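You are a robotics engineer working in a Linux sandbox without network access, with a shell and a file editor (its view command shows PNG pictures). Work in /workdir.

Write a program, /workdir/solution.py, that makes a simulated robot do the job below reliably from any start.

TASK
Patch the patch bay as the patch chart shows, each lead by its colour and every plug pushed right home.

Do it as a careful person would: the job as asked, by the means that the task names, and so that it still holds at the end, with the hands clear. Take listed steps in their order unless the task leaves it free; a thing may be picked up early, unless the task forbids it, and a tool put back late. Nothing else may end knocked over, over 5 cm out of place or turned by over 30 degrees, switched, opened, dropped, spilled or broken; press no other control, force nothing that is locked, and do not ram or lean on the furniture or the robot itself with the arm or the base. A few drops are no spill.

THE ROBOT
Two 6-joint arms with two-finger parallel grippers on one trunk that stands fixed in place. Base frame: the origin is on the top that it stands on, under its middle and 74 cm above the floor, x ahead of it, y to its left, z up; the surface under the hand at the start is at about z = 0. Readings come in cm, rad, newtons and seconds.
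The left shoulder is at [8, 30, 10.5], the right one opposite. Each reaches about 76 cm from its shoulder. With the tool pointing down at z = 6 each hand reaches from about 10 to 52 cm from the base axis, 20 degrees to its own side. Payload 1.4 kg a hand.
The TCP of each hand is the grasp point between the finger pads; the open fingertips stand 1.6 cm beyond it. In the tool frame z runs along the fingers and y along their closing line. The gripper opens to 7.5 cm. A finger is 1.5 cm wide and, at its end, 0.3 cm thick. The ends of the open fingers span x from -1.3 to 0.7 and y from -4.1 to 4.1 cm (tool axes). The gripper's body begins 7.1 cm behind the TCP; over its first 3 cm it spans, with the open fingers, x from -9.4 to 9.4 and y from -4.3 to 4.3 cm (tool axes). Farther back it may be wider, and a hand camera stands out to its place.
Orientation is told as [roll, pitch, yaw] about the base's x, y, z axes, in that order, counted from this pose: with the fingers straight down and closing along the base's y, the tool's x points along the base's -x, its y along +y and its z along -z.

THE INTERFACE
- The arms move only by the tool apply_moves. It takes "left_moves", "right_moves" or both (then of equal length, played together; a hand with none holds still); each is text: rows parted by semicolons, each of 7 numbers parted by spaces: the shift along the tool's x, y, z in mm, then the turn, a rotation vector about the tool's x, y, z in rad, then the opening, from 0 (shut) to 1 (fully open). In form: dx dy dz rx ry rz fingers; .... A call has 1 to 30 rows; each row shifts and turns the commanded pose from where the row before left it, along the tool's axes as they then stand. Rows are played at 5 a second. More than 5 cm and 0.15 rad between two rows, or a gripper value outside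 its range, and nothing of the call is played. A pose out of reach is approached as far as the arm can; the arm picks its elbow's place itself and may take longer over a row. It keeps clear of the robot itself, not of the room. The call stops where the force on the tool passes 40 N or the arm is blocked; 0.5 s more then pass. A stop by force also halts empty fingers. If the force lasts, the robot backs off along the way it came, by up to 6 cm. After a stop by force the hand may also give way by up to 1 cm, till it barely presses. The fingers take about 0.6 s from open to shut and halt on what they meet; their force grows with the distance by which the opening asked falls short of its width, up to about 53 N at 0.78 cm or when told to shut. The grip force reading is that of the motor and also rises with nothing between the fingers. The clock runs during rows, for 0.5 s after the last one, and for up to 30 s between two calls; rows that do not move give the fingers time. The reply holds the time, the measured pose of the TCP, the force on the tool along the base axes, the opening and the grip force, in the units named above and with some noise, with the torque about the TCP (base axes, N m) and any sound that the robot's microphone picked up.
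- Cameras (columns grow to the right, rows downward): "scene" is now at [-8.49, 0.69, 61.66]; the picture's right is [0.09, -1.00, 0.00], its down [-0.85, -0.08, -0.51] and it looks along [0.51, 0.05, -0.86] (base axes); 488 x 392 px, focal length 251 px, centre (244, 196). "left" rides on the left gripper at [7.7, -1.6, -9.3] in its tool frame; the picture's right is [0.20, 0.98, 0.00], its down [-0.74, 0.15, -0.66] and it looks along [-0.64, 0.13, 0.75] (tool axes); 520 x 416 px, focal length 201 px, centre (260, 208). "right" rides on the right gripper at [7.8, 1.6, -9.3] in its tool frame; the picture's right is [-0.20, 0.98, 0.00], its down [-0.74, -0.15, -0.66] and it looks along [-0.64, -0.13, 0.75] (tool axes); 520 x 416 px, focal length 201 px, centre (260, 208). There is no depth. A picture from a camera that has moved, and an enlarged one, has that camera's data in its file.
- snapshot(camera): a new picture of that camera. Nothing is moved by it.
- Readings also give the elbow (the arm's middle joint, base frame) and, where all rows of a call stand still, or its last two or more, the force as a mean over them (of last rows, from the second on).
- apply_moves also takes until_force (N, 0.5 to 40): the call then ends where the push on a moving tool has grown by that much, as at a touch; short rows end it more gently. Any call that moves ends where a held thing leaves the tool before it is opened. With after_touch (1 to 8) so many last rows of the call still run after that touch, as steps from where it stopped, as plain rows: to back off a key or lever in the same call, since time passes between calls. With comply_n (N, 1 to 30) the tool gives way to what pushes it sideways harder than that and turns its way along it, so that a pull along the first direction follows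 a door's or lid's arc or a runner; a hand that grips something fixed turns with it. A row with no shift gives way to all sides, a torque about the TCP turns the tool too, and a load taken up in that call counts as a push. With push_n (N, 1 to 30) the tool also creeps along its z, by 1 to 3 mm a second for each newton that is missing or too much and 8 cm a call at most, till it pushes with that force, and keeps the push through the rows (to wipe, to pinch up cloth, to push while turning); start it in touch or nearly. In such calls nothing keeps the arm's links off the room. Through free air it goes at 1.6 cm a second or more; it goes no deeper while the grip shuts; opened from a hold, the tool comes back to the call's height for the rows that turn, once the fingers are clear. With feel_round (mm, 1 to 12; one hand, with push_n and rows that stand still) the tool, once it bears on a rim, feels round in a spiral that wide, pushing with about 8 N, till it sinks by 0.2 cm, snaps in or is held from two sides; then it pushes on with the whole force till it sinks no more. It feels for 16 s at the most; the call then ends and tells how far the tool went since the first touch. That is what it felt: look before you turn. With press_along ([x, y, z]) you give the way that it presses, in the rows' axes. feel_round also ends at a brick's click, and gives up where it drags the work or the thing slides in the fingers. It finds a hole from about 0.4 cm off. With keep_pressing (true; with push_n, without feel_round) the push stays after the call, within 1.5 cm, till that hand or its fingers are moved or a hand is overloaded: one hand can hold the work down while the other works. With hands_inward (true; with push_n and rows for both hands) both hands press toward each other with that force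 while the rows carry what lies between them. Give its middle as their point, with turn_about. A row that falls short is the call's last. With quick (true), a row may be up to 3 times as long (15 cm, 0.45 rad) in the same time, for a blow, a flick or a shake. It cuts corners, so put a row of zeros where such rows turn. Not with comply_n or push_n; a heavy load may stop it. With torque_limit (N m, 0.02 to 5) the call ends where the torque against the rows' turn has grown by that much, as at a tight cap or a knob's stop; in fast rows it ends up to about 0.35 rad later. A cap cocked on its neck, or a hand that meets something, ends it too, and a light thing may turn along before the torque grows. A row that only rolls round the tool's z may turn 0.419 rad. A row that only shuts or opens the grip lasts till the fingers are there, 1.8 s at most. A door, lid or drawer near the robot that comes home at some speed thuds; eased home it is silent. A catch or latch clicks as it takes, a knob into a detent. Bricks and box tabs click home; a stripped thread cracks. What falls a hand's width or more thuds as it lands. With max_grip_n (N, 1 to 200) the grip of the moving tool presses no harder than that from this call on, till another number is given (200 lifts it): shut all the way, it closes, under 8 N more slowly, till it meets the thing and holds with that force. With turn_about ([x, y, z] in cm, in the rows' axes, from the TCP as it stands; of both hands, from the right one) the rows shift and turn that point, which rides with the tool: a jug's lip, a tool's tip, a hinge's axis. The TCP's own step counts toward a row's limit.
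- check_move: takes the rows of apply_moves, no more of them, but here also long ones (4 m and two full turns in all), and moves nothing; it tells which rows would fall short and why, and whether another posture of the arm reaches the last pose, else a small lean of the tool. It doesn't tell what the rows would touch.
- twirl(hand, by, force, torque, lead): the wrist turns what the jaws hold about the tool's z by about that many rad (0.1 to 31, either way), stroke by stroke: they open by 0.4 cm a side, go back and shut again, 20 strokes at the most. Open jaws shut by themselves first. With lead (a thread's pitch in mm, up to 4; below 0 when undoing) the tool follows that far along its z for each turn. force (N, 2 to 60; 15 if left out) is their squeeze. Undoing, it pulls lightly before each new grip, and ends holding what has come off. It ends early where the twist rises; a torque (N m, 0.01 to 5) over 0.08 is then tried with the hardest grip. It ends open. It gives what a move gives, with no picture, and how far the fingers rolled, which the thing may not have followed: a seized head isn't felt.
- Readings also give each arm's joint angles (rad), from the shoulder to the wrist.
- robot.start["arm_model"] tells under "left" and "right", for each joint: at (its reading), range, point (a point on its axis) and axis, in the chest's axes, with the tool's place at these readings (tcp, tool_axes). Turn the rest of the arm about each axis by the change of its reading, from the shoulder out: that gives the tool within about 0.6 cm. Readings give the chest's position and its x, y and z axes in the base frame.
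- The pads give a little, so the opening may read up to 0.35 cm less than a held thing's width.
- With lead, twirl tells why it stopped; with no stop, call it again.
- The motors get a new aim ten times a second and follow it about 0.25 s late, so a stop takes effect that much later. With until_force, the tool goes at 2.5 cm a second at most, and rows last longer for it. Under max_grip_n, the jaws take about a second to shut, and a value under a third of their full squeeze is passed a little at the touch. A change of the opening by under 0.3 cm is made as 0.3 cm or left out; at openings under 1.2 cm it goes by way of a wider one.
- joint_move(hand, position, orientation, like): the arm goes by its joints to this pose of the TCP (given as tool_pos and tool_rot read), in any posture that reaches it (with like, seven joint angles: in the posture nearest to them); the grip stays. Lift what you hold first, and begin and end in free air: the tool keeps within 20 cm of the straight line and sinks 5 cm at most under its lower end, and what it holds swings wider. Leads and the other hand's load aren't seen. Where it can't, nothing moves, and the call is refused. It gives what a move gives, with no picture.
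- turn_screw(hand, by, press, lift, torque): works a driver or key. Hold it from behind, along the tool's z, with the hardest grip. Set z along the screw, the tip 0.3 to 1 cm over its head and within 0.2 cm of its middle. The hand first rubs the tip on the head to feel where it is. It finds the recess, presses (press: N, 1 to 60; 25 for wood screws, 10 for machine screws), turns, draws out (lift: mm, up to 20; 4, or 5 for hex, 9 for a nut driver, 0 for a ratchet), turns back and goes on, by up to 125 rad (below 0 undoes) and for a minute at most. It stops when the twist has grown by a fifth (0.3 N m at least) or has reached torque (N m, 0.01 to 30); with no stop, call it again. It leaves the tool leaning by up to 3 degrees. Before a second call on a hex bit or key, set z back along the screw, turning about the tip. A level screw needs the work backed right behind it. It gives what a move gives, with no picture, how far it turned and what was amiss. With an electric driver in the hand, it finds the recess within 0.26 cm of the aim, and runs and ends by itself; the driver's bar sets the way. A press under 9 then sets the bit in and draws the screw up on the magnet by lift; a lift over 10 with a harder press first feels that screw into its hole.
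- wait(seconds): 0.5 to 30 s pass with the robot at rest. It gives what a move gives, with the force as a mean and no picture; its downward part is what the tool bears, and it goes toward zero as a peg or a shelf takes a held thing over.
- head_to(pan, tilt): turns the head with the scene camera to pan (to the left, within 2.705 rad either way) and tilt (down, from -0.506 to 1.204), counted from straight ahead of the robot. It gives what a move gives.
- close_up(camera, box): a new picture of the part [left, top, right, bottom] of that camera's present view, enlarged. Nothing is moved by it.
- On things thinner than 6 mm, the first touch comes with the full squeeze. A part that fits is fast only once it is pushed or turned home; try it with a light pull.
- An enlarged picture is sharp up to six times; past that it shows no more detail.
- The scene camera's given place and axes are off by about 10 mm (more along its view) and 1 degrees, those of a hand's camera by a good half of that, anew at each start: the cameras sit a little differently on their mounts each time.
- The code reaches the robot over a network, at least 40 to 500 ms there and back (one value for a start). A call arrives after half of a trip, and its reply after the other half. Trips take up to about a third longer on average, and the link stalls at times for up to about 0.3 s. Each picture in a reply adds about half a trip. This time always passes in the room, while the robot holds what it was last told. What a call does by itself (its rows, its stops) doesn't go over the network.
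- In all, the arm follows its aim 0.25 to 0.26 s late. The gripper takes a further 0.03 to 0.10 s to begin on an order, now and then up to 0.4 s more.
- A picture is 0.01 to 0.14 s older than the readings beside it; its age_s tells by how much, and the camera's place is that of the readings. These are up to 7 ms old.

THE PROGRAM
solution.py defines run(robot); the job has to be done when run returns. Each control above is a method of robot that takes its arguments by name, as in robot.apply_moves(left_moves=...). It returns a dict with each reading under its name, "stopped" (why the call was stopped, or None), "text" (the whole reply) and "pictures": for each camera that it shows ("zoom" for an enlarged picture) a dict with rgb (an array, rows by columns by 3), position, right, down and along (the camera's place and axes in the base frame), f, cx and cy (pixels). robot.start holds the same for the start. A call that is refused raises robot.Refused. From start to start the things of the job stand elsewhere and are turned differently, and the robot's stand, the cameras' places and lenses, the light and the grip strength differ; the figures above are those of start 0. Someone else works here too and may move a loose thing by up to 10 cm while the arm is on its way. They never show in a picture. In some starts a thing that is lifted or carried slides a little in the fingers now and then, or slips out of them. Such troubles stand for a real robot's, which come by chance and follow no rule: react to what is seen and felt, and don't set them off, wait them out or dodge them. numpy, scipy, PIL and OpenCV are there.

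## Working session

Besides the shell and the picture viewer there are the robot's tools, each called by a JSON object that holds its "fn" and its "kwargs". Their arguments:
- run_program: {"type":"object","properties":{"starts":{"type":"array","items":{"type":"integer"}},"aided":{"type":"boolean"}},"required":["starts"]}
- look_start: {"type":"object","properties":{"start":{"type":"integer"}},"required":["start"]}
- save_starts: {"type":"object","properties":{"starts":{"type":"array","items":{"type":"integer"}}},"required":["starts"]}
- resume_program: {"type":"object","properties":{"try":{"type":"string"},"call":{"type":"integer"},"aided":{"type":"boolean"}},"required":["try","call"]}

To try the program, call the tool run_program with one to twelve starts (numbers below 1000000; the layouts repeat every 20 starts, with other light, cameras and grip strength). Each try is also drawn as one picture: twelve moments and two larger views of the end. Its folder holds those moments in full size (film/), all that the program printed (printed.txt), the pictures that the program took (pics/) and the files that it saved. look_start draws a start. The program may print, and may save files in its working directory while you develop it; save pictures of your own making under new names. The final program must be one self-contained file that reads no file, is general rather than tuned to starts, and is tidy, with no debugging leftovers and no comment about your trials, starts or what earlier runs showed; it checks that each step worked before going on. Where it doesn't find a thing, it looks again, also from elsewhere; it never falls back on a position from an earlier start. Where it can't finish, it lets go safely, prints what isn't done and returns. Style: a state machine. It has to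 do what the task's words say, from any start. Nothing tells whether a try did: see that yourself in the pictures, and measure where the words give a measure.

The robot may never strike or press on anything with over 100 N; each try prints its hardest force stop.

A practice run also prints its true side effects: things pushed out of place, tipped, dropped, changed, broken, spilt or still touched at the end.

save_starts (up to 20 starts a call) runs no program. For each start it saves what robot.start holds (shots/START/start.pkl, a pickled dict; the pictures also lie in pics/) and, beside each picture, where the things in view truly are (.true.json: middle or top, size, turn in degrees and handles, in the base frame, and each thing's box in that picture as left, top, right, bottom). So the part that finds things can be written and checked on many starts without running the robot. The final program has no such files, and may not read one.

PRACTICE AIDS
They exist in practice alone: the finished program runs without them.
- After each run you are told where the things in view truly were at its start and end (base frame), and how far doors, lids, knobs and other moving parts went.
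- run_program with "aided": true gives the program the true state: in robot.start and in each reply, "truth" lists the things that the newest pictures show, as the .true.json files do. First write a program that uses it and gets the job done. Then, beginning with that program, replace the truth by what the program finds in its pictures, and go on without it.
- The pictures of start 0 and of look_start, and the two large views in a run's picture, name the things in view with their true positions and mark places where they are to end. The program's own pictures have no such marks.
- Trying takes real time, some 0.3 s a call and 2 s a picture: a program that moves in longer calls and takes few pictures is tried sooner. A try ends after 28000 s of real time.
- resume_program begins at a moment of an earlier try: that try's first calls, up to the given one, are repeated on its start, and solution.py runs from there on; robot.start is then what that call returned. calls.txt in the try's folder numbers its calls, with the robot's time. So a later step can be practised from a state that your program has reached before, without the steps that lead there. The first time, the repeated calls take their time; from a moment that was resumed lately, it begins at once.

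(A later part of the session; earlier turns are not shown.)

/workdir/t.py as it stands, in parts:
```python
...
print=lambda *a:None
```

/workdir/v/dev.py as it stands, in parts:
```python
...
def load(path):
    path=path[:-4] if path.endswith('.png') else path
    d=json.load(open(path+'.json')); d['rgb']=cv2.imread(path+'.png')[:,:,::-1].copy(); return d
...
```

```bash
cd /workdir && ls && cat v/mock.py && wc -l src/*.py && python3 -c "
import json,glob
f=glob.glob('shots/0/pics/*scene*.true.json')[0]
d=json.load(open(f))
print(d.keys())
for t in d['things'][:30]: print(t)
"
```

```text
build.sh
ed.py
ex.py
kin.py
kin2.py
lib0.py
lib1.py
log.txt
mont.py
mt.py
p1.py
pic.py
pics
runs
shots
sm.py
solution.py
src
start0
t.py
v
"""dry run of the state machine: kinematic robot, perception replaced by a toy world"""
exec(open('/workdir/v/dev.py').read())
import random
LOG=[]
note=lambda *a,**k:LOG.append(' '.join(_fmt(x) for x in a))
mark=note_move=lambda *a,**k:None
class Refused(Exception): pass
class Mock:
    Refused=Refused
    def __init__(s,n,seed,fail):
        s.start=pickle.load(open('/workdir/shots/%d/start.pkl'%n,'rb')); s.r=dict(s.start); s.r['text']=''; s.r['stopped']=None; s.rnd=random.Random(seed); s.fail=fail; s.pose={}
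        for h in('left','right'): s.pose[h]=Pose(np.array(s.r[h+'_tool_pos']),Rotation.from_euler('xyz',s.r[h+'_tool_rot']).as_matrix()@FINGERS_DOWN)
        s.J=None
    def bad(s): return s.rnd.random()<s.fail
    def apply_moves(s,**k):
        (key,text),=k.items(); h=key[:-6]; p,R=s.pose[h]; rows=np.array([[float(x) for x in r.split()] for r in text.split(';')]); assert len(rows)<=30
        for r in rows:
            assert np.linalg.norm(r[:3])<=50 and np.linalg.norm(r[3:6])<=0.15 and 0<=r[6]<=1
            p=p+R@r[:3]/10; R=R@turn(r[3:6])
        s.pose[h]=Pose(p,R); s.r=dict(s.r); s.r['clock']+=0.2*len(rows)+0.7
        s.r[h+'_tool_pos']=list(p); s.r[h+'_tool_rot']=list(Rotation.from_matrix(R@FINGERS_DOWN).as_euler('xyz'))
        J=s.J; want=rows[-1,6]*7.5
        if want>0: s.r[h+'_finger_gap']=want
        elif s.r[h+'_finger_gap']>1.7: s.r[h+'_finger_gap']=0.0 if s.bad() else 0.5 if J.giver.hand==h and J.by_pin and STATE[0]=='PICK' else 1.25
        s.r['text']='' if s.bad() else 'snap'; s.r['stopped']='the force' if s.rnd.random()<s.fail/10 else None
        return s.r
    def check_move(s,**k): return {'text':'' if s.bad() else 'every row is in reach'}
    def head_to(s,**k): return s.r
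    def joint_move(s,**k): raise Refused('no')
    def snapshot(s,camera): return {'pictures':s.start['pictures']}
    def close_up(s,camera,box): return {'pictures':{'zoom':s.start['pictures'][camera]}}
STATE=['']
def note(*a):
    if a[0]=='=====': STATE[0]=a[1]; SEEN[a[1]]+=1
    LOG.append(' '.join(_fmt(x) for x in a))
SEEN=Counter()
calibrate=lambda arm:True
def go(n,seed,fail):
    global lying_plugs,sight_lying,sight_offered,match_patches
    m=Mock(n,seed,fail); J=m.J=Patcher(m)
    T=json.load(open(glob.glob('/workdir/shots/%d/pics/*scene*.true.json'%n)[0]))['things']
    P=[(t['name'].split()[0],Plug(np.array(t['middle_cm'] if 'middle_cm' in t else t['middle'])-1.05*heading(ang(t)),heading(ang(t)),0.9)) for t in T if t['name'].endswith(' plug')]
    def lp(view,room,colour,near=None,reach=np.inf):
        L=[p for c,p in P if c==colour]
        return [] if m.bad() else L
    lying_plugs=lp
    sight_lying=lambda arm,c,g:None if m.bad() else g
    sight_offered=lambda arm,c,g,r:None if m.bad() else g
    def fb(self,print_,patches,last=None):
        return Pose(np.array([33.,0,PANEL_Z]),about_z(5)),self.lens
    Head.find_bay=fb
    Head.read_chart=lambda self:({'red':(0,2),'blue':(1,0),'yellow':(2,4),'green':(4,1),'white':(5,3)},Pose(np.array([58.,0,13.5]),turn([0,.45,0])))
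    def meas(self): self.views=[1]; self.seen=True
    Held.measure=meas
    Target.search=lambda self:not m.bad()
    def look(self,held=None):
        if held: held.seen=not m.bad()
        return not m.bad()
    Target.look=look
    J.run(); return m.r['clock']
def ang(t):
    a=[v for k,v in t.items() if 'turn' in k or 'yaw' in k][0]-90
    return a if np.cos(np.radians(a))<0 else a+180
if __name__=='__main__':
    print_=print
    for n in eval(sys.argv[1]):
        out=[]; print=lambda *a:out.append(' '.join(map(str,a))); t=time.time()
        c=go(n,n,float(sys.argv[2])); print_(n,round(c),'%.0fs'%(time.time()-t),out[-1][:150])
    print_(SEEN)
    75 src/a_head.py
    99 src/b_view.py
   241 src/c_plug.py
    98 src/d_bay.py
    96 src/e_chart.py
   219 src/f_arm.py
   303 src/g_plan.py
   330 src/h_eyes.py
   571 src/k_job.py
    33 src/x_debug.py
  2065 total
dict_keys(['time_s', 'things'])
{'name': 'red lead', 'centre': [45.4, 23.0, 0.3], 'corners': [[39.1, 21.2, 0.7], [47.5, 17.0, 0.2], [49.9, 25.1, 0.2], [44.4, 28.5, 0.2]], 'top_z': 0.7, 'box': [171, 124, 210, 150]}
{'name': 'red plug', 'centre': [35.0, 24.9, 0.7], 'size': [1.4, 1.4, 7.2], 'yaw': -80.0, 'tilt': 90, 'foot_top_z': [0.0, 1.4], 'box': [173, 150, 179, 170]}
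{'name': 'red plug', 'centre': [35.7, 20.6, 0.7], 'size': [1.4, 1.4, 7.2], 'yaw': -80.0, 'tilt': 90, 'foot_top_z': [0.0, 1.4], 'box': [188, 149, 193, 169]}
{'name': 'blue lead', 'centre': [33.9, 16.0, 0.3], 'corners': [[25.7, 17.6, 0.7], [38.7, 11.6, 0.2], [40.5, 14.4, 0.2], [27.6, 21.5, 0.7]], 'top_z': 0.7, 'box': [182, 150, 211, 188]}
{'name': 'blue plug', 'centre': [24.6, 23.0, 0.7], 'size': [1.4, 1.4, 7.2], 'yaw': -116.0, 'tilt': 90, 'foot_top_z': [0.0, 1.4], 'box': [165, 180, 183, 200]}
{'name': 'blue plug', 'centre': [22.7, 19.1, 0.7], 'size': [1.4, 1.4, 7.2], 'yaw': -116.0, 'tilt': 90, 'foot_top_z': [0.0, 1.4], 'box': [178, 187, 195, 208]}
{'name': 'yellow lead', 'centre': [27.5, -20.2, 0.3], 'corners': [[19.3, -21.2, 0.7], [33.9, -22.6, 0.2], [34.1, -19.1, 0.2], [19.9, -16.9, 0.7]], 'top_z': 0.7, 'box': [319, 173, 341, 221]}
{'name': 'yellow plug', 'centre': [16.5, -16.4, 0.7], 'size': [1.4, 1.4, 7.2], 'yaw': -98.0, 'tilt': 90, 'foot_top_z': [0.0, 1.4], 'box': [315, 217, 322, 244]}
{'name': 'yellow plug', 'centre': [15.9, -20.7, 0.7], 'size': [1.4, 1.4, 7.2], 'yaw': -98.0, 'tilt': 90, 'foot_top_z': [0.0, 1.4], 'box': [333, 221, 339, 248]}
{'name': 'green lead', 'centre': [40.2, -30.8, 0.3], 'corners': [[32.0, -32.0, 0.7], [46.1, -33.2, 0.2], [46.6, -29.7, 0.2], [32.5, -27.7, 0.7]], 'top_z': 0.7, 'box': [353, 144, 373, 183]}
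{'name': 'green plug', 'centre': [29.1, -27.3, 0.7], 'size': [1.4, 1.4, 7.2], 'yaw': -97.0, 'tilt': 90, 'foot_top_z': [0.0, 1.4], 'box': [353, 180, 359, 203]}
{'name': 'green plug', 'centre': [28.6, -31.6, 0.7], 'size': [1.4, 1.4, 7.2], 'yaw': -97.0, 'tilt': 90, 'foot_top_z': [0.0, 1.4], 'box': [369, 183, 375, 206]}
{'name': 'white lead', 'centre': [43.0, 34.5, 0.3], 'corners': [[34.8, 35.4, 0.7], [48.1, 30.7, 0.2], [49.4, 34.0, 0.2], [36.3, 39.5, 0.7]], 'top_z': 0.7, 'box': [130, 123, 169, 157]}
{'name': 'white plug', 'centre': [33.2, 40.7, 0.7], 'size': [1.4, 1.4, 7.2], 'yaw': -111.0, 'tilt': 90, 'foot_top_z': [0.0, 1.4], 'box': [114, 152, 131, 170]}
{'name': 'white plug', 'centre': [31.6, 36.6, 0.7], 'size': [1.4, 1.4, 7.2], 'yaw': -111.0, 'tilt': 90, 'foot_top_z': [0.0, 1.4], 'box': [126, 157, 143, 175]}
{'name': 'tailpiece', 'centre': [43.1, -39.0, 0.7], 'size': [1.8, 10.2, 1.3], 'yaw': -90.0, 'tilt': 0, 'foot_top_z': [0.0, 1.3], 'box': [384, 141, 397, 170]}
```

```bash
cd /workdir && cat src/k_job.py
```

```text
# ---------------------------------------------------------------- the job

PUSHES = (14, 18, 22, 24, 26, 26)      # newtons, one for each round of rocking
LOOKOUTS = ((40, 25, -75), (20, 14, -10), (26, 30, 0))      # x, y and bearing from which the left hand looks round
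HOME = PIN_LENGTH - 0.07               # the least depth that a plug shows when it is home
TRIES = 7                              # setbacks that one lead may cost


class State(enum.Enum):
    SET_UP = enum.auto()
    SURVEY = enum.auto()
    SEARCH = enum.auto()
    APPROACH = enum.auto()
    PICK = enum.auto()
    FREE = enum.auto()
    SHIFT = enum.auto()
    OFFER = enum.auto()
    TAKE = enum.auto()
    AIM = enum.auto()
    ENTER = enum.auto()
    PRESS = enum.auto()
    REGRIP = enum.auto()
    RELEASE = enum.auto()
    RESEAT = enum.auto()
    RECOVER = enum.auto()
    DONE = enum.auto()


class Patcher:
    """The state machine. Each state is a method that returns the next one."""

    def __init__(self, robot):
        self.link = Link(robot)
        self.arms = {arm.side: arm for arm in (Arm(self.link, 'left'), Arm(self.link, 'right'))}
        self.room = Room()
        self.head = self.chart = self.print_ = None
        self.setbacks = Counter()
        self.colour = self.jack = self.plug = self.by_pin = self.giver = self.grasp = None
        self.held = self.target = self.yaw = self.snapped = None
        self.handled = set()   # leads that have been picked up
        self.catches = {}      # where a lead is caught under the bay, by colour
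        self.proud = {}        # jacks whose plug is in but not known to be home, and how often it was tried again
        self.regrips = 0
        self.bias = np.zeros(3)
        self.carried = {}      # the plug that a hand holds, in its axes, by side

    def run(self):
        state = State.SET_UP
        while state is not State.DONE:
            note('=====', state.name, self.colour, self.jack, self.link.readings['clock'])  #DBG
            try:
                state = getattr(self, state.name.lower())()
            except (Setback, self.link.robot.Refused) as trouble:
                print(f'{state.name}: {trouble}')
                note('SETBACK', state.name, trouble)  #DBG
                self.setbacks[self.colour] += 1
                state = State.RECOVER
        self.report()

    def report(self):
        if self.chart is None:
            print('Not done: the bay and its chart were not made out, so nothing is patched.')
            return
        left = [f'{colour} in {("back", "front")[row]} jack {column + 1}'
                for colour in self.chart for row, column in self.open_jacks(colour)]
        left += [f'the plug in {("back", "front")[row]} jack {column + 1} pushed home' for row, column in self.proud]
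        print('Not done: ' + ', '.join(left) if left else 'All leads are patched.')

    # -- helpers

    def open_jacks(self, colour):
        """The jacks that a lead still has to go into; the front one first, which leaves it more slack."""
        return [jack for jack in ((1, self.chart[colour][1]), (0, self.chart[colour][0])) if jack not in self.room.seated]

    def tether(self):
        """The top of the present lead's other plug, if that is plugged in."""
        return next((self.room.mouth(jack) + 4 * UP for jack, colour in self.room.seated.items()
                     if colour == self.colour), None)

    def leash(self, arm):
        """The point that holds the present lead, and how far from it the hand may lay its plug."""
        if self.colour in self.catches:
            return self.catches[self.colour], flat_distance(self.catches[self.colour], arm.pose.p) - 1
        return (arm.pose.p, np.inf) if self.tether() is None else (self.tether(), TETHER - 4)

    def is_parked(self, arm):
        return np.linalg.norm(arm.pose.p - parked(arm.side).p) < 3

    def travel(self, arm, goal, then=()):
        """Takes a hand to a pose by the best way that the robot allows."""
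        first = steps(arm.pose, ready(arm.side), 3.0, 0.13) if self.is_parked(arm) else []
        start = first[-1] if first else arm.pose
        ways = routes(self.room, arm.side, start, goal, max(arm.gap, arm.opening * STROKE), self.carried.get(arm.side))
        best = next(ways)
        way = next((way for way in itertools.chain([best], ways) if arm.reaches(first + way)), best)
        arm.follow([*first, *way, *then])

    def park(self, arm):
        if not self.is_parked(arm):
            self.travel(arm, ready(arm.side), steps(ready(arm.side), parked(arm.side), 3.0, 0.13))

    def pickers(self, colour):
        """The sides that may pick a lead's next plug: those whose other hand reaches its jack well."""
        merits = {side: plugging_way(self.room, self.arms[-side], self.open_jacks(colour)[0])[0] for side in self.arms}
        return [side for side in merits if merits[side] > max(merits.values()) - 1.8]

    def back_off(self, arm, shift):
        arm.glide(eased(arm.side, shifted(arm.pose, shift)), 2.0)

    def lay_down(self, arm):
        """Puts the hand's plug on the table where it can be picked up again."""
        held = self.carried[arm.side]
        lay = resting_pose(self.room, arm.side, arm.pose, held, self.pickers(self.colour), *self.leash(arm))
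        if lay is None:
            raise Setback('there is no free place for the plug')
        self.travel(arm, shifted(lay, 2.5 * UP))
        arm.glide(lay, 1.0)
        arm.grip(BARREL_GAP)
        del self.carried[arm.side]
        self.back_off(arm, 4 * UP)

    def unseat(self):
        del self.room.seated[self.jack], self.proud[self.jack]

    def check_grip(self, arm, low, high):
        if not low < arm.gap < high:
            self.carried.pop(arm.side, None)
            raise Setback(f"the {arm.hand} hand hasn't got the {self.colour} plug: its fingers are {arm.gap} cm apart")

    # -- states

    def set_up(self):
        """Clears the view, then reads the bay and the chart."""
        for arm in self.arms.values():
            self.park(arm)
            for lean in (-0.3, -0.3, None):
                if calibrate(arm) or lean is None:
                    break
                arm.glide(Pose(arm.pose.p, arm.pose.R @ turn([0, -lean, 0])))
        self.head = Head(self.link, HEAD_TILT - 0.08 * self.setbacks[None])
        panel, view = self.head.find_bay(blank_print(), JACK_PATCHES)
        self.print_ = top_view(view, view.grey, panel, PRINT_HALF, PRINT_SCALE)[0]
        self.room.bay = self.head.set_level(panel)
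        self.room.edges = [table_edge(self.head.lens, side) for side in (1, -1)]
        self.chart, self.room.board = self.head.read_chart()
        print('Chart (back jack, front jack):', {colour: (a + 1, b + 1) for colour, (a, b) in self.chart.items()})
        note('edges', self.room.edges, 'board', self.room.board.p, self.room.board.R[:, 0])  #DBG
        return State.SURVEY

    def survey(self):
        """Checks the bay, finds the loose plugs and chooses the next one."""
        self.colour = None
        for arm in self.arms.values():
            self.park(arm)
        self.check_bay()
        wanted = [colour for colour in self.chart if self.open_jacks(colour) and self.setbacks[colour] < TRIES]
        for self.jack, tries in self.proud.items():
            if tries < (1 if wanted else 4):
                self.colour = self.room.seated[self.jack]
                return State.RESEAT
        if not wanted:
            return State.DONE
        views = [self.head.look(np.array([[x, y * side, 0] for x in (8, 50) for y in (-4, 50)])) for side in (1, -1)]
        self.room.loose = [(colour, plug) for colour in self.chart if self.open_jacks(colour) for plug in best_apart(
            [plug for view in views for plug in lying_plugs(view, self.room, colour)])[:len(self.open_jacks(colour))]]
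        for view in views: mark(view, 'survey', [p for _, p in self.room.loose], whole=True)  #DBG
        note('loose', [(c[0], p.centre.round(1).tolist(), round(bearing(p.axis)), round(p.score, 2)) for c, p in self.room.loose])  #DBG
        self.find_catches()
        if self.choose(wanted):
            return State.APPROACH
        self.colour = min(wanted, key=lambda colour: self.setbacks[colour])
        return State.SEARCH

    def choose(self, wanted):
        """Settles on a loose plug and a hand for it: caught leads first, then begun ones, then near ones."""
        choices = []
        for colour in wanted:
            caught, pickers = colour in self.catches, self.pickers(colour)
            plugs = [plug for other, plug in self.room.loose if other == colour]
            for plug, by_pin in itertools.product(plugs, {False, not caught}):
                grasp = best_grasp(self.room, plug, pickers if by_pin else self.arms, by_pin)
                if grasp is None:
                    continue
                cost = grasp.cost + self.setbacks[colour] + 12 * max(0.6 - plug.score, 0)
                if caught:
                    cost += 0.3 * flat_distance(plug.centre, self.catches[colour]) - 12
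                else:
                    middle = np.mean([other.centre for other in plugs], axis=0)
                    # The lead's bend turns with the plug. Its other end has to come round in front of the bay.
                    swings_back = grasp.side * (middle - plug.centre) @ np.cross(plug.axis, UP) > 0
                    cost += (3 if not by_pin else 2 * swings_back) + 0.08 * abs(middle[1])
                    cost += 6 * len(self.open_jacks(colour)) - 3 * (colour in self.handled)
                choices.append((cost, colour, plug, by_pin, self.arms[grasp.side]))
        if choices:
            _, self.colour, self.plug, self.by_pin, self.giver = min(choices, key=lambda choice: choice[0])
            self.jack = self.open_jacks(self.colour)[0]
        return bool(choices)

    def search(self):
        """Looks for a plug with the hands' cameras, which also see behind the bay and under the leads."""
        for arm in self.arms.values():
            for x, y, yaw in LOOKOUTS:
                self.travel(arm, eased(arm.side, Pose(np.array([x, y * arm.side, 15.0]), tool_axes(yaw * arm.side, 0))))
                view = arm.look().placed(arm.pose)
                self.room.loose = [(colour, plug) for colour, plug in self.room.loose if colour != self.colour]
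                self.room.loose += [(self.colour, plug) for plug in lying_plugs(view, self.room, self.colour)[:2]]
                mark(view, 'search', [p for _, p in self.room.loose])  #DBG
                if self.choose([self.colour]):
                    if self.giver is not arm:
                        self.park(arm)
                    return State.APPROACH
            self.park(arm)
        raise Setback(f'no {self.colour} plug is in view and within reach')

    def check_bay(self):
        """Finds the bay again, and takes a jack that shows empty off the list of those done."""
        panel, view = self.head.find_bay(self.print_, JACK_PATCHES + LABEL_PATCHES, self.room.bay)
        self.room.bay = level_pose(panel)
        mark(view, 'bay', panel=panel, whole=True)  #DBG
        for jack in list(self.room.seated):
            patch = (*JACKS[jack][:2], 1.0, 1.0)
            worths = match_patches(view, self.print_, [patch], panel, 0.25)[2]
            if worths.max(initial=0) > 0.85:
                print(f'The {self.room.seated.pop(jack)} plug has come out of its jack.')
                self.proud.pop(jack, None)

    def find_catches(self):
        """Notes which of the leads that lie as they were found run under the bay."""
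        for colour in set(self.chart) - self.handled:
            found = [self.room.catch(plug) for other, plug in self.room.loose if other == colour]
            place, length = max(found, key=lambda catch: catch[1], default=(None, 0))
            self.catches.pop(colour, None)
            if length > 0:
                self.catches[colour] = place
        note('catches', self.catches)  #DBG

    def plan_grasp(self):
        """The grasp in the hand's own readings, which are off from the room by `bias`."""
        plug = self.plug._replace(centre=self.plug.centre - self.bias)
        for self.by_pin in ((True, False) if self.by_pin else (False,)):
            self.grasp = best_grasp(self.room, plug, [self.giver.side], self.by_pin, 0.0)
            if self.grasp is not None:
                note('grasp', self.by_pin, round(self.grasp.cost, 1), self.giver.hand, self.grasp.pose.p, self.grasp.pose.R[:, 2], self.grasp.gap, 'bias', self.bias)  #DBG
                return shifted(self.grasp.pose, self.bias)
        raise Setback(f'the {self.colour} plug lies where the {self.giver.hand} hand cannot take it')

    def adopt_plug(self, seen):
        """Takes the hand's sight of the chosen plug for the last one; a small difference is put down to the readings."""
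        bias = (self.bias + seen.centre - self.plug.centre) * [1, 1, 0]
        self.bias = bias if np.linalg.norm(bias) < 2.2 else np.zeros(3)
        self.room.loose = [(colour, plug) for colour, plug in self.room.loose if plug is not self.plug]
        self.plug = seen

    def approach(self):
        """Brings the hand over the plug, and follows the plug if it has been moved."""
        arm = self.giver
        arm.opening, self.bias = LOOKING_GAP / STROKE, np.zeros(3)
        for _ in range(3):
            pose = self.plan_grasp()
            hovers = [eased(arm.side, shifted(pose, pose.R @ [x, 0, z])) for x, z in ((-3.5, -7), (0, -7), (2, -7), (0, -11))]
            self.travel(arm, max(hovers, key=lambda hover: min(self.room.clearance(arm.side, hover, LOOKING_GAP), 1.5)))
            view, expected = arm.look().placed(arm.pose), self.plug
            found = lying_plugs(view, self.room, self.colour, expected.centre, 13)
            mark(view, 'hover', found, whole=True)  #DBG
            note('hover', [((p.centre - expected.centre).round(1).tolist(), round(bearing(p.axis)), round(p.score, 2)) for p in found])  #DBG
            if not found:
                break
            seen = max(found, key=lambda plug: plug.score - 0.1 * min(flat_distance(plug.centre, expected.centre), 4))
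            stayed = flat_distance(seen.centre, expected.centre) < 3 and abs(seen.axis @ expected.axis) > 0.9
            self.adopt_plug(seen._replace(axis=np.sign(seen.axis @ expected.axis) * seen.axis) if stayed else seen)
            if stayed:
                return State.PICK
        raise Setback(f"the {self.colour} plug isn't where it was seen")

    def line_up(self):
        """Holds the hand just over the plug till a close look agrees with where it is; gives the grasp."""
        arm, pose = self.giver, self.plan_grasp()
        for _ in range(3):
            above = shifted(pose, -2.5 * pose.R[:, 2])
            if self.room.clearance(arm.side, shifted(above, -self.bias), LOOKING_GAP) < 0:
                arm.opening = self.grasp.gap / STROKE
            if np.linalg.norm(rotvec(arm.pose.R.T @ pose.R)) > 0.6:
                self.travel(arm, eased(arm.side, shifted(above, 2 * UP)))
            arm.glide(above, 2.0)
            seen = sight_lying(arm, self.colour, self.plug)
            if seen is None:
                raise Setback(f"the {self.colour} plug isn't under the hand")
            self.adopt_plug(seen)
            pose = self.plan_grasp()
            if np.linalg.norm(pose.p - 2.5 * pose.R[:, 2] - arm.pose.p) < 1.8 and np.linalg.norm(rotvec(arm.pose.R.T @ pose.R)) < 0.3:
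                break
        return pose

    def pick(self):
        """Takes the plug by its pin, or by its barrel if it first has to be freed or laid elsewhere."""
        arm, pose = self.giver, self.line_up()
        width = (0.3, 0.8) if self.by_pin else (1.0, 1.6)
        arm.opening = self.grasp.gap / STROKE
        near = shifted(pose, -1.8 * pose.R[:, 2])
        arm.follow(steps(arm.pose, near, 0.6, 0.06) + steps(near, shifted(pose, -0.3 * UP), 0.6, 0.06), free=False)
        arm.grip(0)
        for further in (0.6, 1.1):
            if self.by_pin and 0.8 < arm.gap < 1.6:
                # The fingers' slanted edges have met the barrel.
                arm.grip(self.grasp.gap)
                goal = shifted(pose, further * heading(bearing(self.plug.axis)))
                arm.follow([shifted(goal, 0.6 * UP), shifted(goal, 0.6 * UP), goal, shifted(goal, -0.3 * UP)], free=False)
                arm.grip(0)
        self.check_grip(arm, *width)
        self.handled.add(self.colour)
        self.carried[arm.side] = within(self.plug, pose)
        self.back_off(arm, 2.2 * UP - 0.5 * pose.R[:, 2])
        self.check_grip(arm, *width)
        if self.by_pin:
            return State.OFFER
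        return State.FREE if self.colour in self.catches else State.SHIFT

    def free(self):
        """Draws the lead out from under the bay. It is free once it follows the hand without holding it back."""
        arm = self.giver
        path = way_out(self.room, arm.side, arm.pose, self.carried[arm.side], self.catches[self.colour])
        arm.follow(path, free=False)
        held_back = np.linalg.norm(arm.pose.p - path[-1].p)
        note('free', self.catches[self.colour], path[0].p, path[-1].p, held_back)  #DBG
        arm.relax()
        self.check_grip(arm, 1.0, 1.6)
        if held_back < 1.3:
            del self.catches[self.colour]
        return State.SHIFT

    def shift(self):
        """Lays a plug that is held by its barrel where its pin can be taken."""
        self.lay_down(self.giver)
        self.setbacks[self.colour] += 0.5
        return State.SURVEY

    def offer(self):
        """Trails the lead to the front, from under any other, and stands its plug up between the hands."""
        arm, held = self.giver, self.carried[self.giver.side]
        way = meeting(self.room, arm.side, held, self.room.mouth(self.jack), self.tether())
        note('meeting', way.give.p, way.yaw)  #DBG
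        x, y, z = arm.pose.p
        front = eased(arm.side, Pose(np.array([min(x, way.give.p[0]), np.clip(y, -20, 20), z]), arm.pose.R))
        if (self.tether() is None and flat_distance(front.p, arm.pose.p) > 3 and leeway(joints_for(arm.side, front)) > 0.04
                and self.room.clearance(arm.side, front, arm.gap, held) > 1):
            self.travel(arm, front)
        self.travel(arm, way.give)
        self.check_grip(arm, 0.3, 0.8)
        if np.linalg.norm(arm.pose.p - way.give.p) > 2 and self.tether() is None:
            self.catches[self.colour] = self.room.catch(self.plug)[0]
            raise Setback(f'the {self.colour} lead is caught')
        self.yaw = way.yaw
        return State.TAKE

    def close_in(self, taker, plug, yaw):
        """Brings open fingers round the offered barrel. Gives the plug in the hand's axes, or None after backing off."""
        planned = barrel_hold(plug, yaw)
        self.travel(taker, stand_off(planned, 5))
        for look, distance in enumerate((2.2, 0, 0, 0, 0)):
            plug = sight_offered(taker, self.colour, plug, 1.0 if look else 2.2)
            if plug is None:
                break
            seen = within(plug, taker.pose)
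            note('offer', *seen[:2])  #DBG
            if np.all(np.abs(seen.centre - HOLD) < np.array([0.35, 0.3, 0.3]) + 0.1 * max(look - 2, 0)):
                return seen
            x, _, z = within(plug, planned).axis
            hold = barrel_hold(plug, yaw, np.clip(np.degrees(np.arctan2(x, z)), HOLD_ANGLE - 5, HOLD_ANGLE + 6))
            taker.glide(stand_off(hold, distance), 1.0)
        taker.glide(stand_off(planned, 5), 1.5)
        return None

    def take(self):
        """The other hand takes the plug by its barrel."""
        giver, taker = self.giver, self.arms[-self.giver.side]
        taker.opening = LOOKING_GAP / STROKE
        for swing in (0, -12, 12):
            self.check_grip(giver, 0.3, 0.8)
            seen = self.close_in(taker, placed(self.carried[giver.side], giver.pose), self.yaw + swing * giver.side)
            if seen is not None:
                break
        else:
            raise Setback(f"the {taker.hand} hand doesn't get round the {self.colour} plug")
        taker.grip(0)
        self.check_grip(taker, 1.1, 1.5)
        giver.grip(LETTING_GAP)
        del self.carried[giver.side]
        self.carried[taker.side] = seen._replace(centre=seen.centre * [1, 0, 1], axis=unit(seen.axis * [1, 0, 1]))
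        giver.glide(backed_off(giver.pose), 2.0)
        self.park(giver)
        self.held = Held(taker, self.colour, self.carried[taker.side])
        self.target = Target(taker, self.room, self.print_, self.jack)
        self.held.measure()
        return State.AIM

    def find_jack(self, holding):
        """Finds the panel from a little way off, then takes the hand over the jack."""
        held, target, arm = self.held, self.target, self.held.arm
        for back in (7, 10, 4, 13):
            self.yaw = plugging_way(self.room, arm, self.jack, held.plug)[1]
            aside = -back * heading(self.yaw) @ target.panel.R.T
            self.travel(arm, eased(arm.side, target.pose(held.plug, self.yaw, 4.5, aside)))
            if holding:
                held.measure()
                self.carried[arm.side] = held.plug
            expected = target.mouth
            if not target.search():
                continue
            self.room.bay = level_pose(target.panel)
            if flat_distance(target.mouth, expected) < 4:
                self.travel(arm, target.pose(held.plug, self.yaw, 2.6))
                return
        raise Setback("the hand's camera doesn't find the panel")

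    def aim(self):
        """Brings the plug's tip square over its jack."""
        self.find_jack(holding=True)
        self.held.measure()
        if not self.held.views:
            raise Setback(f"the {self.colour} plug isn't to be seen in the fingers")
        return State.ENTER

    def come_down(self):
        """Lowers the tip to just over the jack, setting it right on the way."""
        held, target, arm = self.held, self.target, self.held.arm
        for _ in range(5):
            if not target.look(held):
                self.find_jack(holding=True)
                continue
            off = target.offset(held.tip)
            if not held.views:
                arm.glide(target.pose(held.plug, self.yaw, 2.0), 1.0)
                held.measure()
            elif np.linalg.norm(off[:2]) < 0.22 and off[2] < 1.1:
                return
            arm.follow(steps(arm.pose, target.pose(held.plug, self.yaw, 1.4), 0.8, 0.05)
                       + [target.pose(held.plug, self.yaw, height) for height in (1.0, 0.7)])

    def depth(self):
        """How deep the pin is in its jack, by the last look."""
        return self.target.depth(self.held.plug)

    def enter(self):
        """Sets the tip into the jack's mouth. After a miss it sweeps any cable off the jack, and feels round."""
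        held, target, arm = self.held, self.target, self.held.arm
        for attempt in range(6):
            self.come_down()

            def tip_at(height, aside=0.0):
                return target.pose(held.plug, self.yaw, height, aside)

            path = [tip_at(0.45), tip_at(0.3)]
            if attempt > 0 and attempt % 2 == 0:
                side = 1.5 * heading(bearing(target.panel.R[:, 0]) + 45 + 90 * attempt / 2)
                path = [tip_at(0.8, side), tip_at(0.3, side)] + [tip_at(0.1, k * side) for k in np.linspace(1, -0.5, 7)]
                path += [tip_at(0.3, -0.2 * side), tip_at(0.3)]
            path += [tip_at(height) for height in (0, -0.3, -0.7, -1.1)]
            if attempt % 2:
                path += [tip_at(-1.1, 0.025 * k * heading(45 * k)) for k in range(1, 21)] + [tip_at(-1.1)]
            arm.follow(path, free=False)
            target.look(held)
            if self.depth() > 0.5 and np.linalg.norm(target.offset(held.root)[:2]) < 0.8:
                self.room.seated[self.jack], self.regrips = self.colour, 0
                self.proud[self.jack] = 0
                del self.carried[arm.side]
                return State.PRESS
            self.back_off(arm, 2.5 * UP)
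            held.measure()
        raise Setback(f"the {self.colour} plug doesn't find its jack")

    def press(self):
        """Rocks the plug about the jack's mouth under a growing push till it is home."""
        held, target, arm = self.held, self.target, self.held.arm
        for push in PUSHES:
            upright = target.pose(held.plug, self.yaw, -min(self.depth() + 1.2, PIN_LENGTH + 0.2))
            rocks = [np.radians(4) * heading(45 * k) for k in range(9)]
            path = [Pose(target.mouth + turn(w) @ (upright.p - target.mouth), turn(w) @ upright.R)
                    for w in (np.zeros(3), *rocks, np.zeros(3))]
            arm.follow(path, free=False, push=-push * UP)
            heard = arm.heard
            seen = target.look(held) and held.seen
            self.snapped = 'snap' in heard and self.depth() > PIN_LENGTH - 0.6
            note('press', push, 'snap' * ('snap' in heard), round(self.depth(), 2))  #DBG
            if self.snapped or seen and push > 20 and self.depth() > HOME:
                return State.RELEASE
            if push > PUSHES[0] and self.depth() < 1.4 and not self.regrips:
                arm.relax()
                self.unseat()
                self.carried[arm.side] = held.plug
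                raise Setback(f'the {self.colour} plug stands beside its jack')
            if arm.gap < 0.9 or (held.plug.centre - HOLD) @ held.plug.axis < -0.6:
                break
        return State.REGRIP

    def regrip(self):
        """Takes a new hold on the plug that stands in its jack, as it may have slid in the fingers."""
        held, target, arm = self.held, self.target, self.held.arm
        self.regrips += 1
        if self.regrips > 2:
            raise Setback(f"the {self.colour} plug doesn't go home")
        arm.relax()
        arm.grip(LETTING_GAP)
        target.look(held)
        depth = np.clip(self.depth(), 0.8, PIN_LENGTH)
        arm.glide(target.pose(HELD, self.yaw, 0.2 - depth), 0.6)
        arm.grip(0)
        if arm.gap < 0.9:
            self.unseat()
        self.check_grip(arm, 1.1, 1.5)
        standing = Plug(target.mouth + (TIP - depth) * UP, -UP, 1.0)
        held.plug = within(standing, target.hand)
        target.look(held)
        return State.PRESS

    def release(self):
        """Lets go of the plug and makes sure that it stands home."""
        held, target, arm = self.held, self.target, self.held.arm
        arm.relax()
        arm.grip(LETTING_GAP)
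        if not self.snapped and not (target.look(held) and held.seen and self.depth() > HOME):
            return State.REGRIP
        note('released', round(self.depth(), 2))  #DBG
        del self.proud[self.jack]
        self.back_off(arm, arm.pose.R @ [0, 0, -3.0] + 4 * UP)
        return State.SURVEY

    def reseat(self):
        """Comes down with open fingers round a plug that was left proud of its jack."""
        arm = max(self.arms.values(), key=lambda arm: plugging_way(self.room, arm, self.jack)[0])
        arm.opening, self.regrips = LETTING_GAP / STROKE, 0
        self.proud[self.jack] += 1
        self.held, self.target = Held(arm, self.colour, HELD), Target(arm, self.room, self.print_, self.jack)
        self.find_jack(holding=False)
        if not self.target.look():
            raise Setback("the hand's camera has lost the panel")
        arm.glide(self.target.pose(HELD, self.yaw, -2.0), 0.8)
        return State.REGRIP

    def recover(self):
        """Frees both hands. A plug that is in its jack stays there; any other is laid on the table."""
        for arm in sorted(self.arms.values(), key=lambda arm: arm.side in self.carried):
            self.attempt(arm.relax)
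            if arm.side in self.carried and arm.gap > 0.25:
                if self.room.from_bay(placed(self.carried[arm.side], arm.pose).centre) < TIP + 1:
                    self.attempt(self.back_off, arm, 4.5 * UP)
                self.attempt(self.lay_down, arm)
            self.carried.pop(arm.side, None)
            if not self.is_parked(arm):
                self.attempt(arm.grip, LETTING_GAP)
                outward = heading(bearing(arm.pose.p - SHOULDER * [1, arm.side, 1]))
                if not self.attempt(self.back_off, arm, arm.pose.R @ [0.5, 0, -5.0]):
                    self.attempt(self.back_off, arm, 5 * outward + 2 * UP)
                if not self.attempt(self.park, arm):
                    self.attempt(arm.swing_to, parked(arm.side))
        if self.setbacks[None] >= TRIES:
            return State.DONE
        return State.SET_UP if self.chart is None else State.SURVEY

    def attempt(self, action, *arguments):
        """Tells whether an action worked."""
        try:
            action(*arguments)
        except (Setback, self.link.robot.Refused) as trouble:
            print(f'RECOVER: {trouble}')
            note('NOTE recover', action.__name__, str(trouble)[:50])  #DBG
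            return False
        return True


def run(robot):
    Patcher(robot).run()
```

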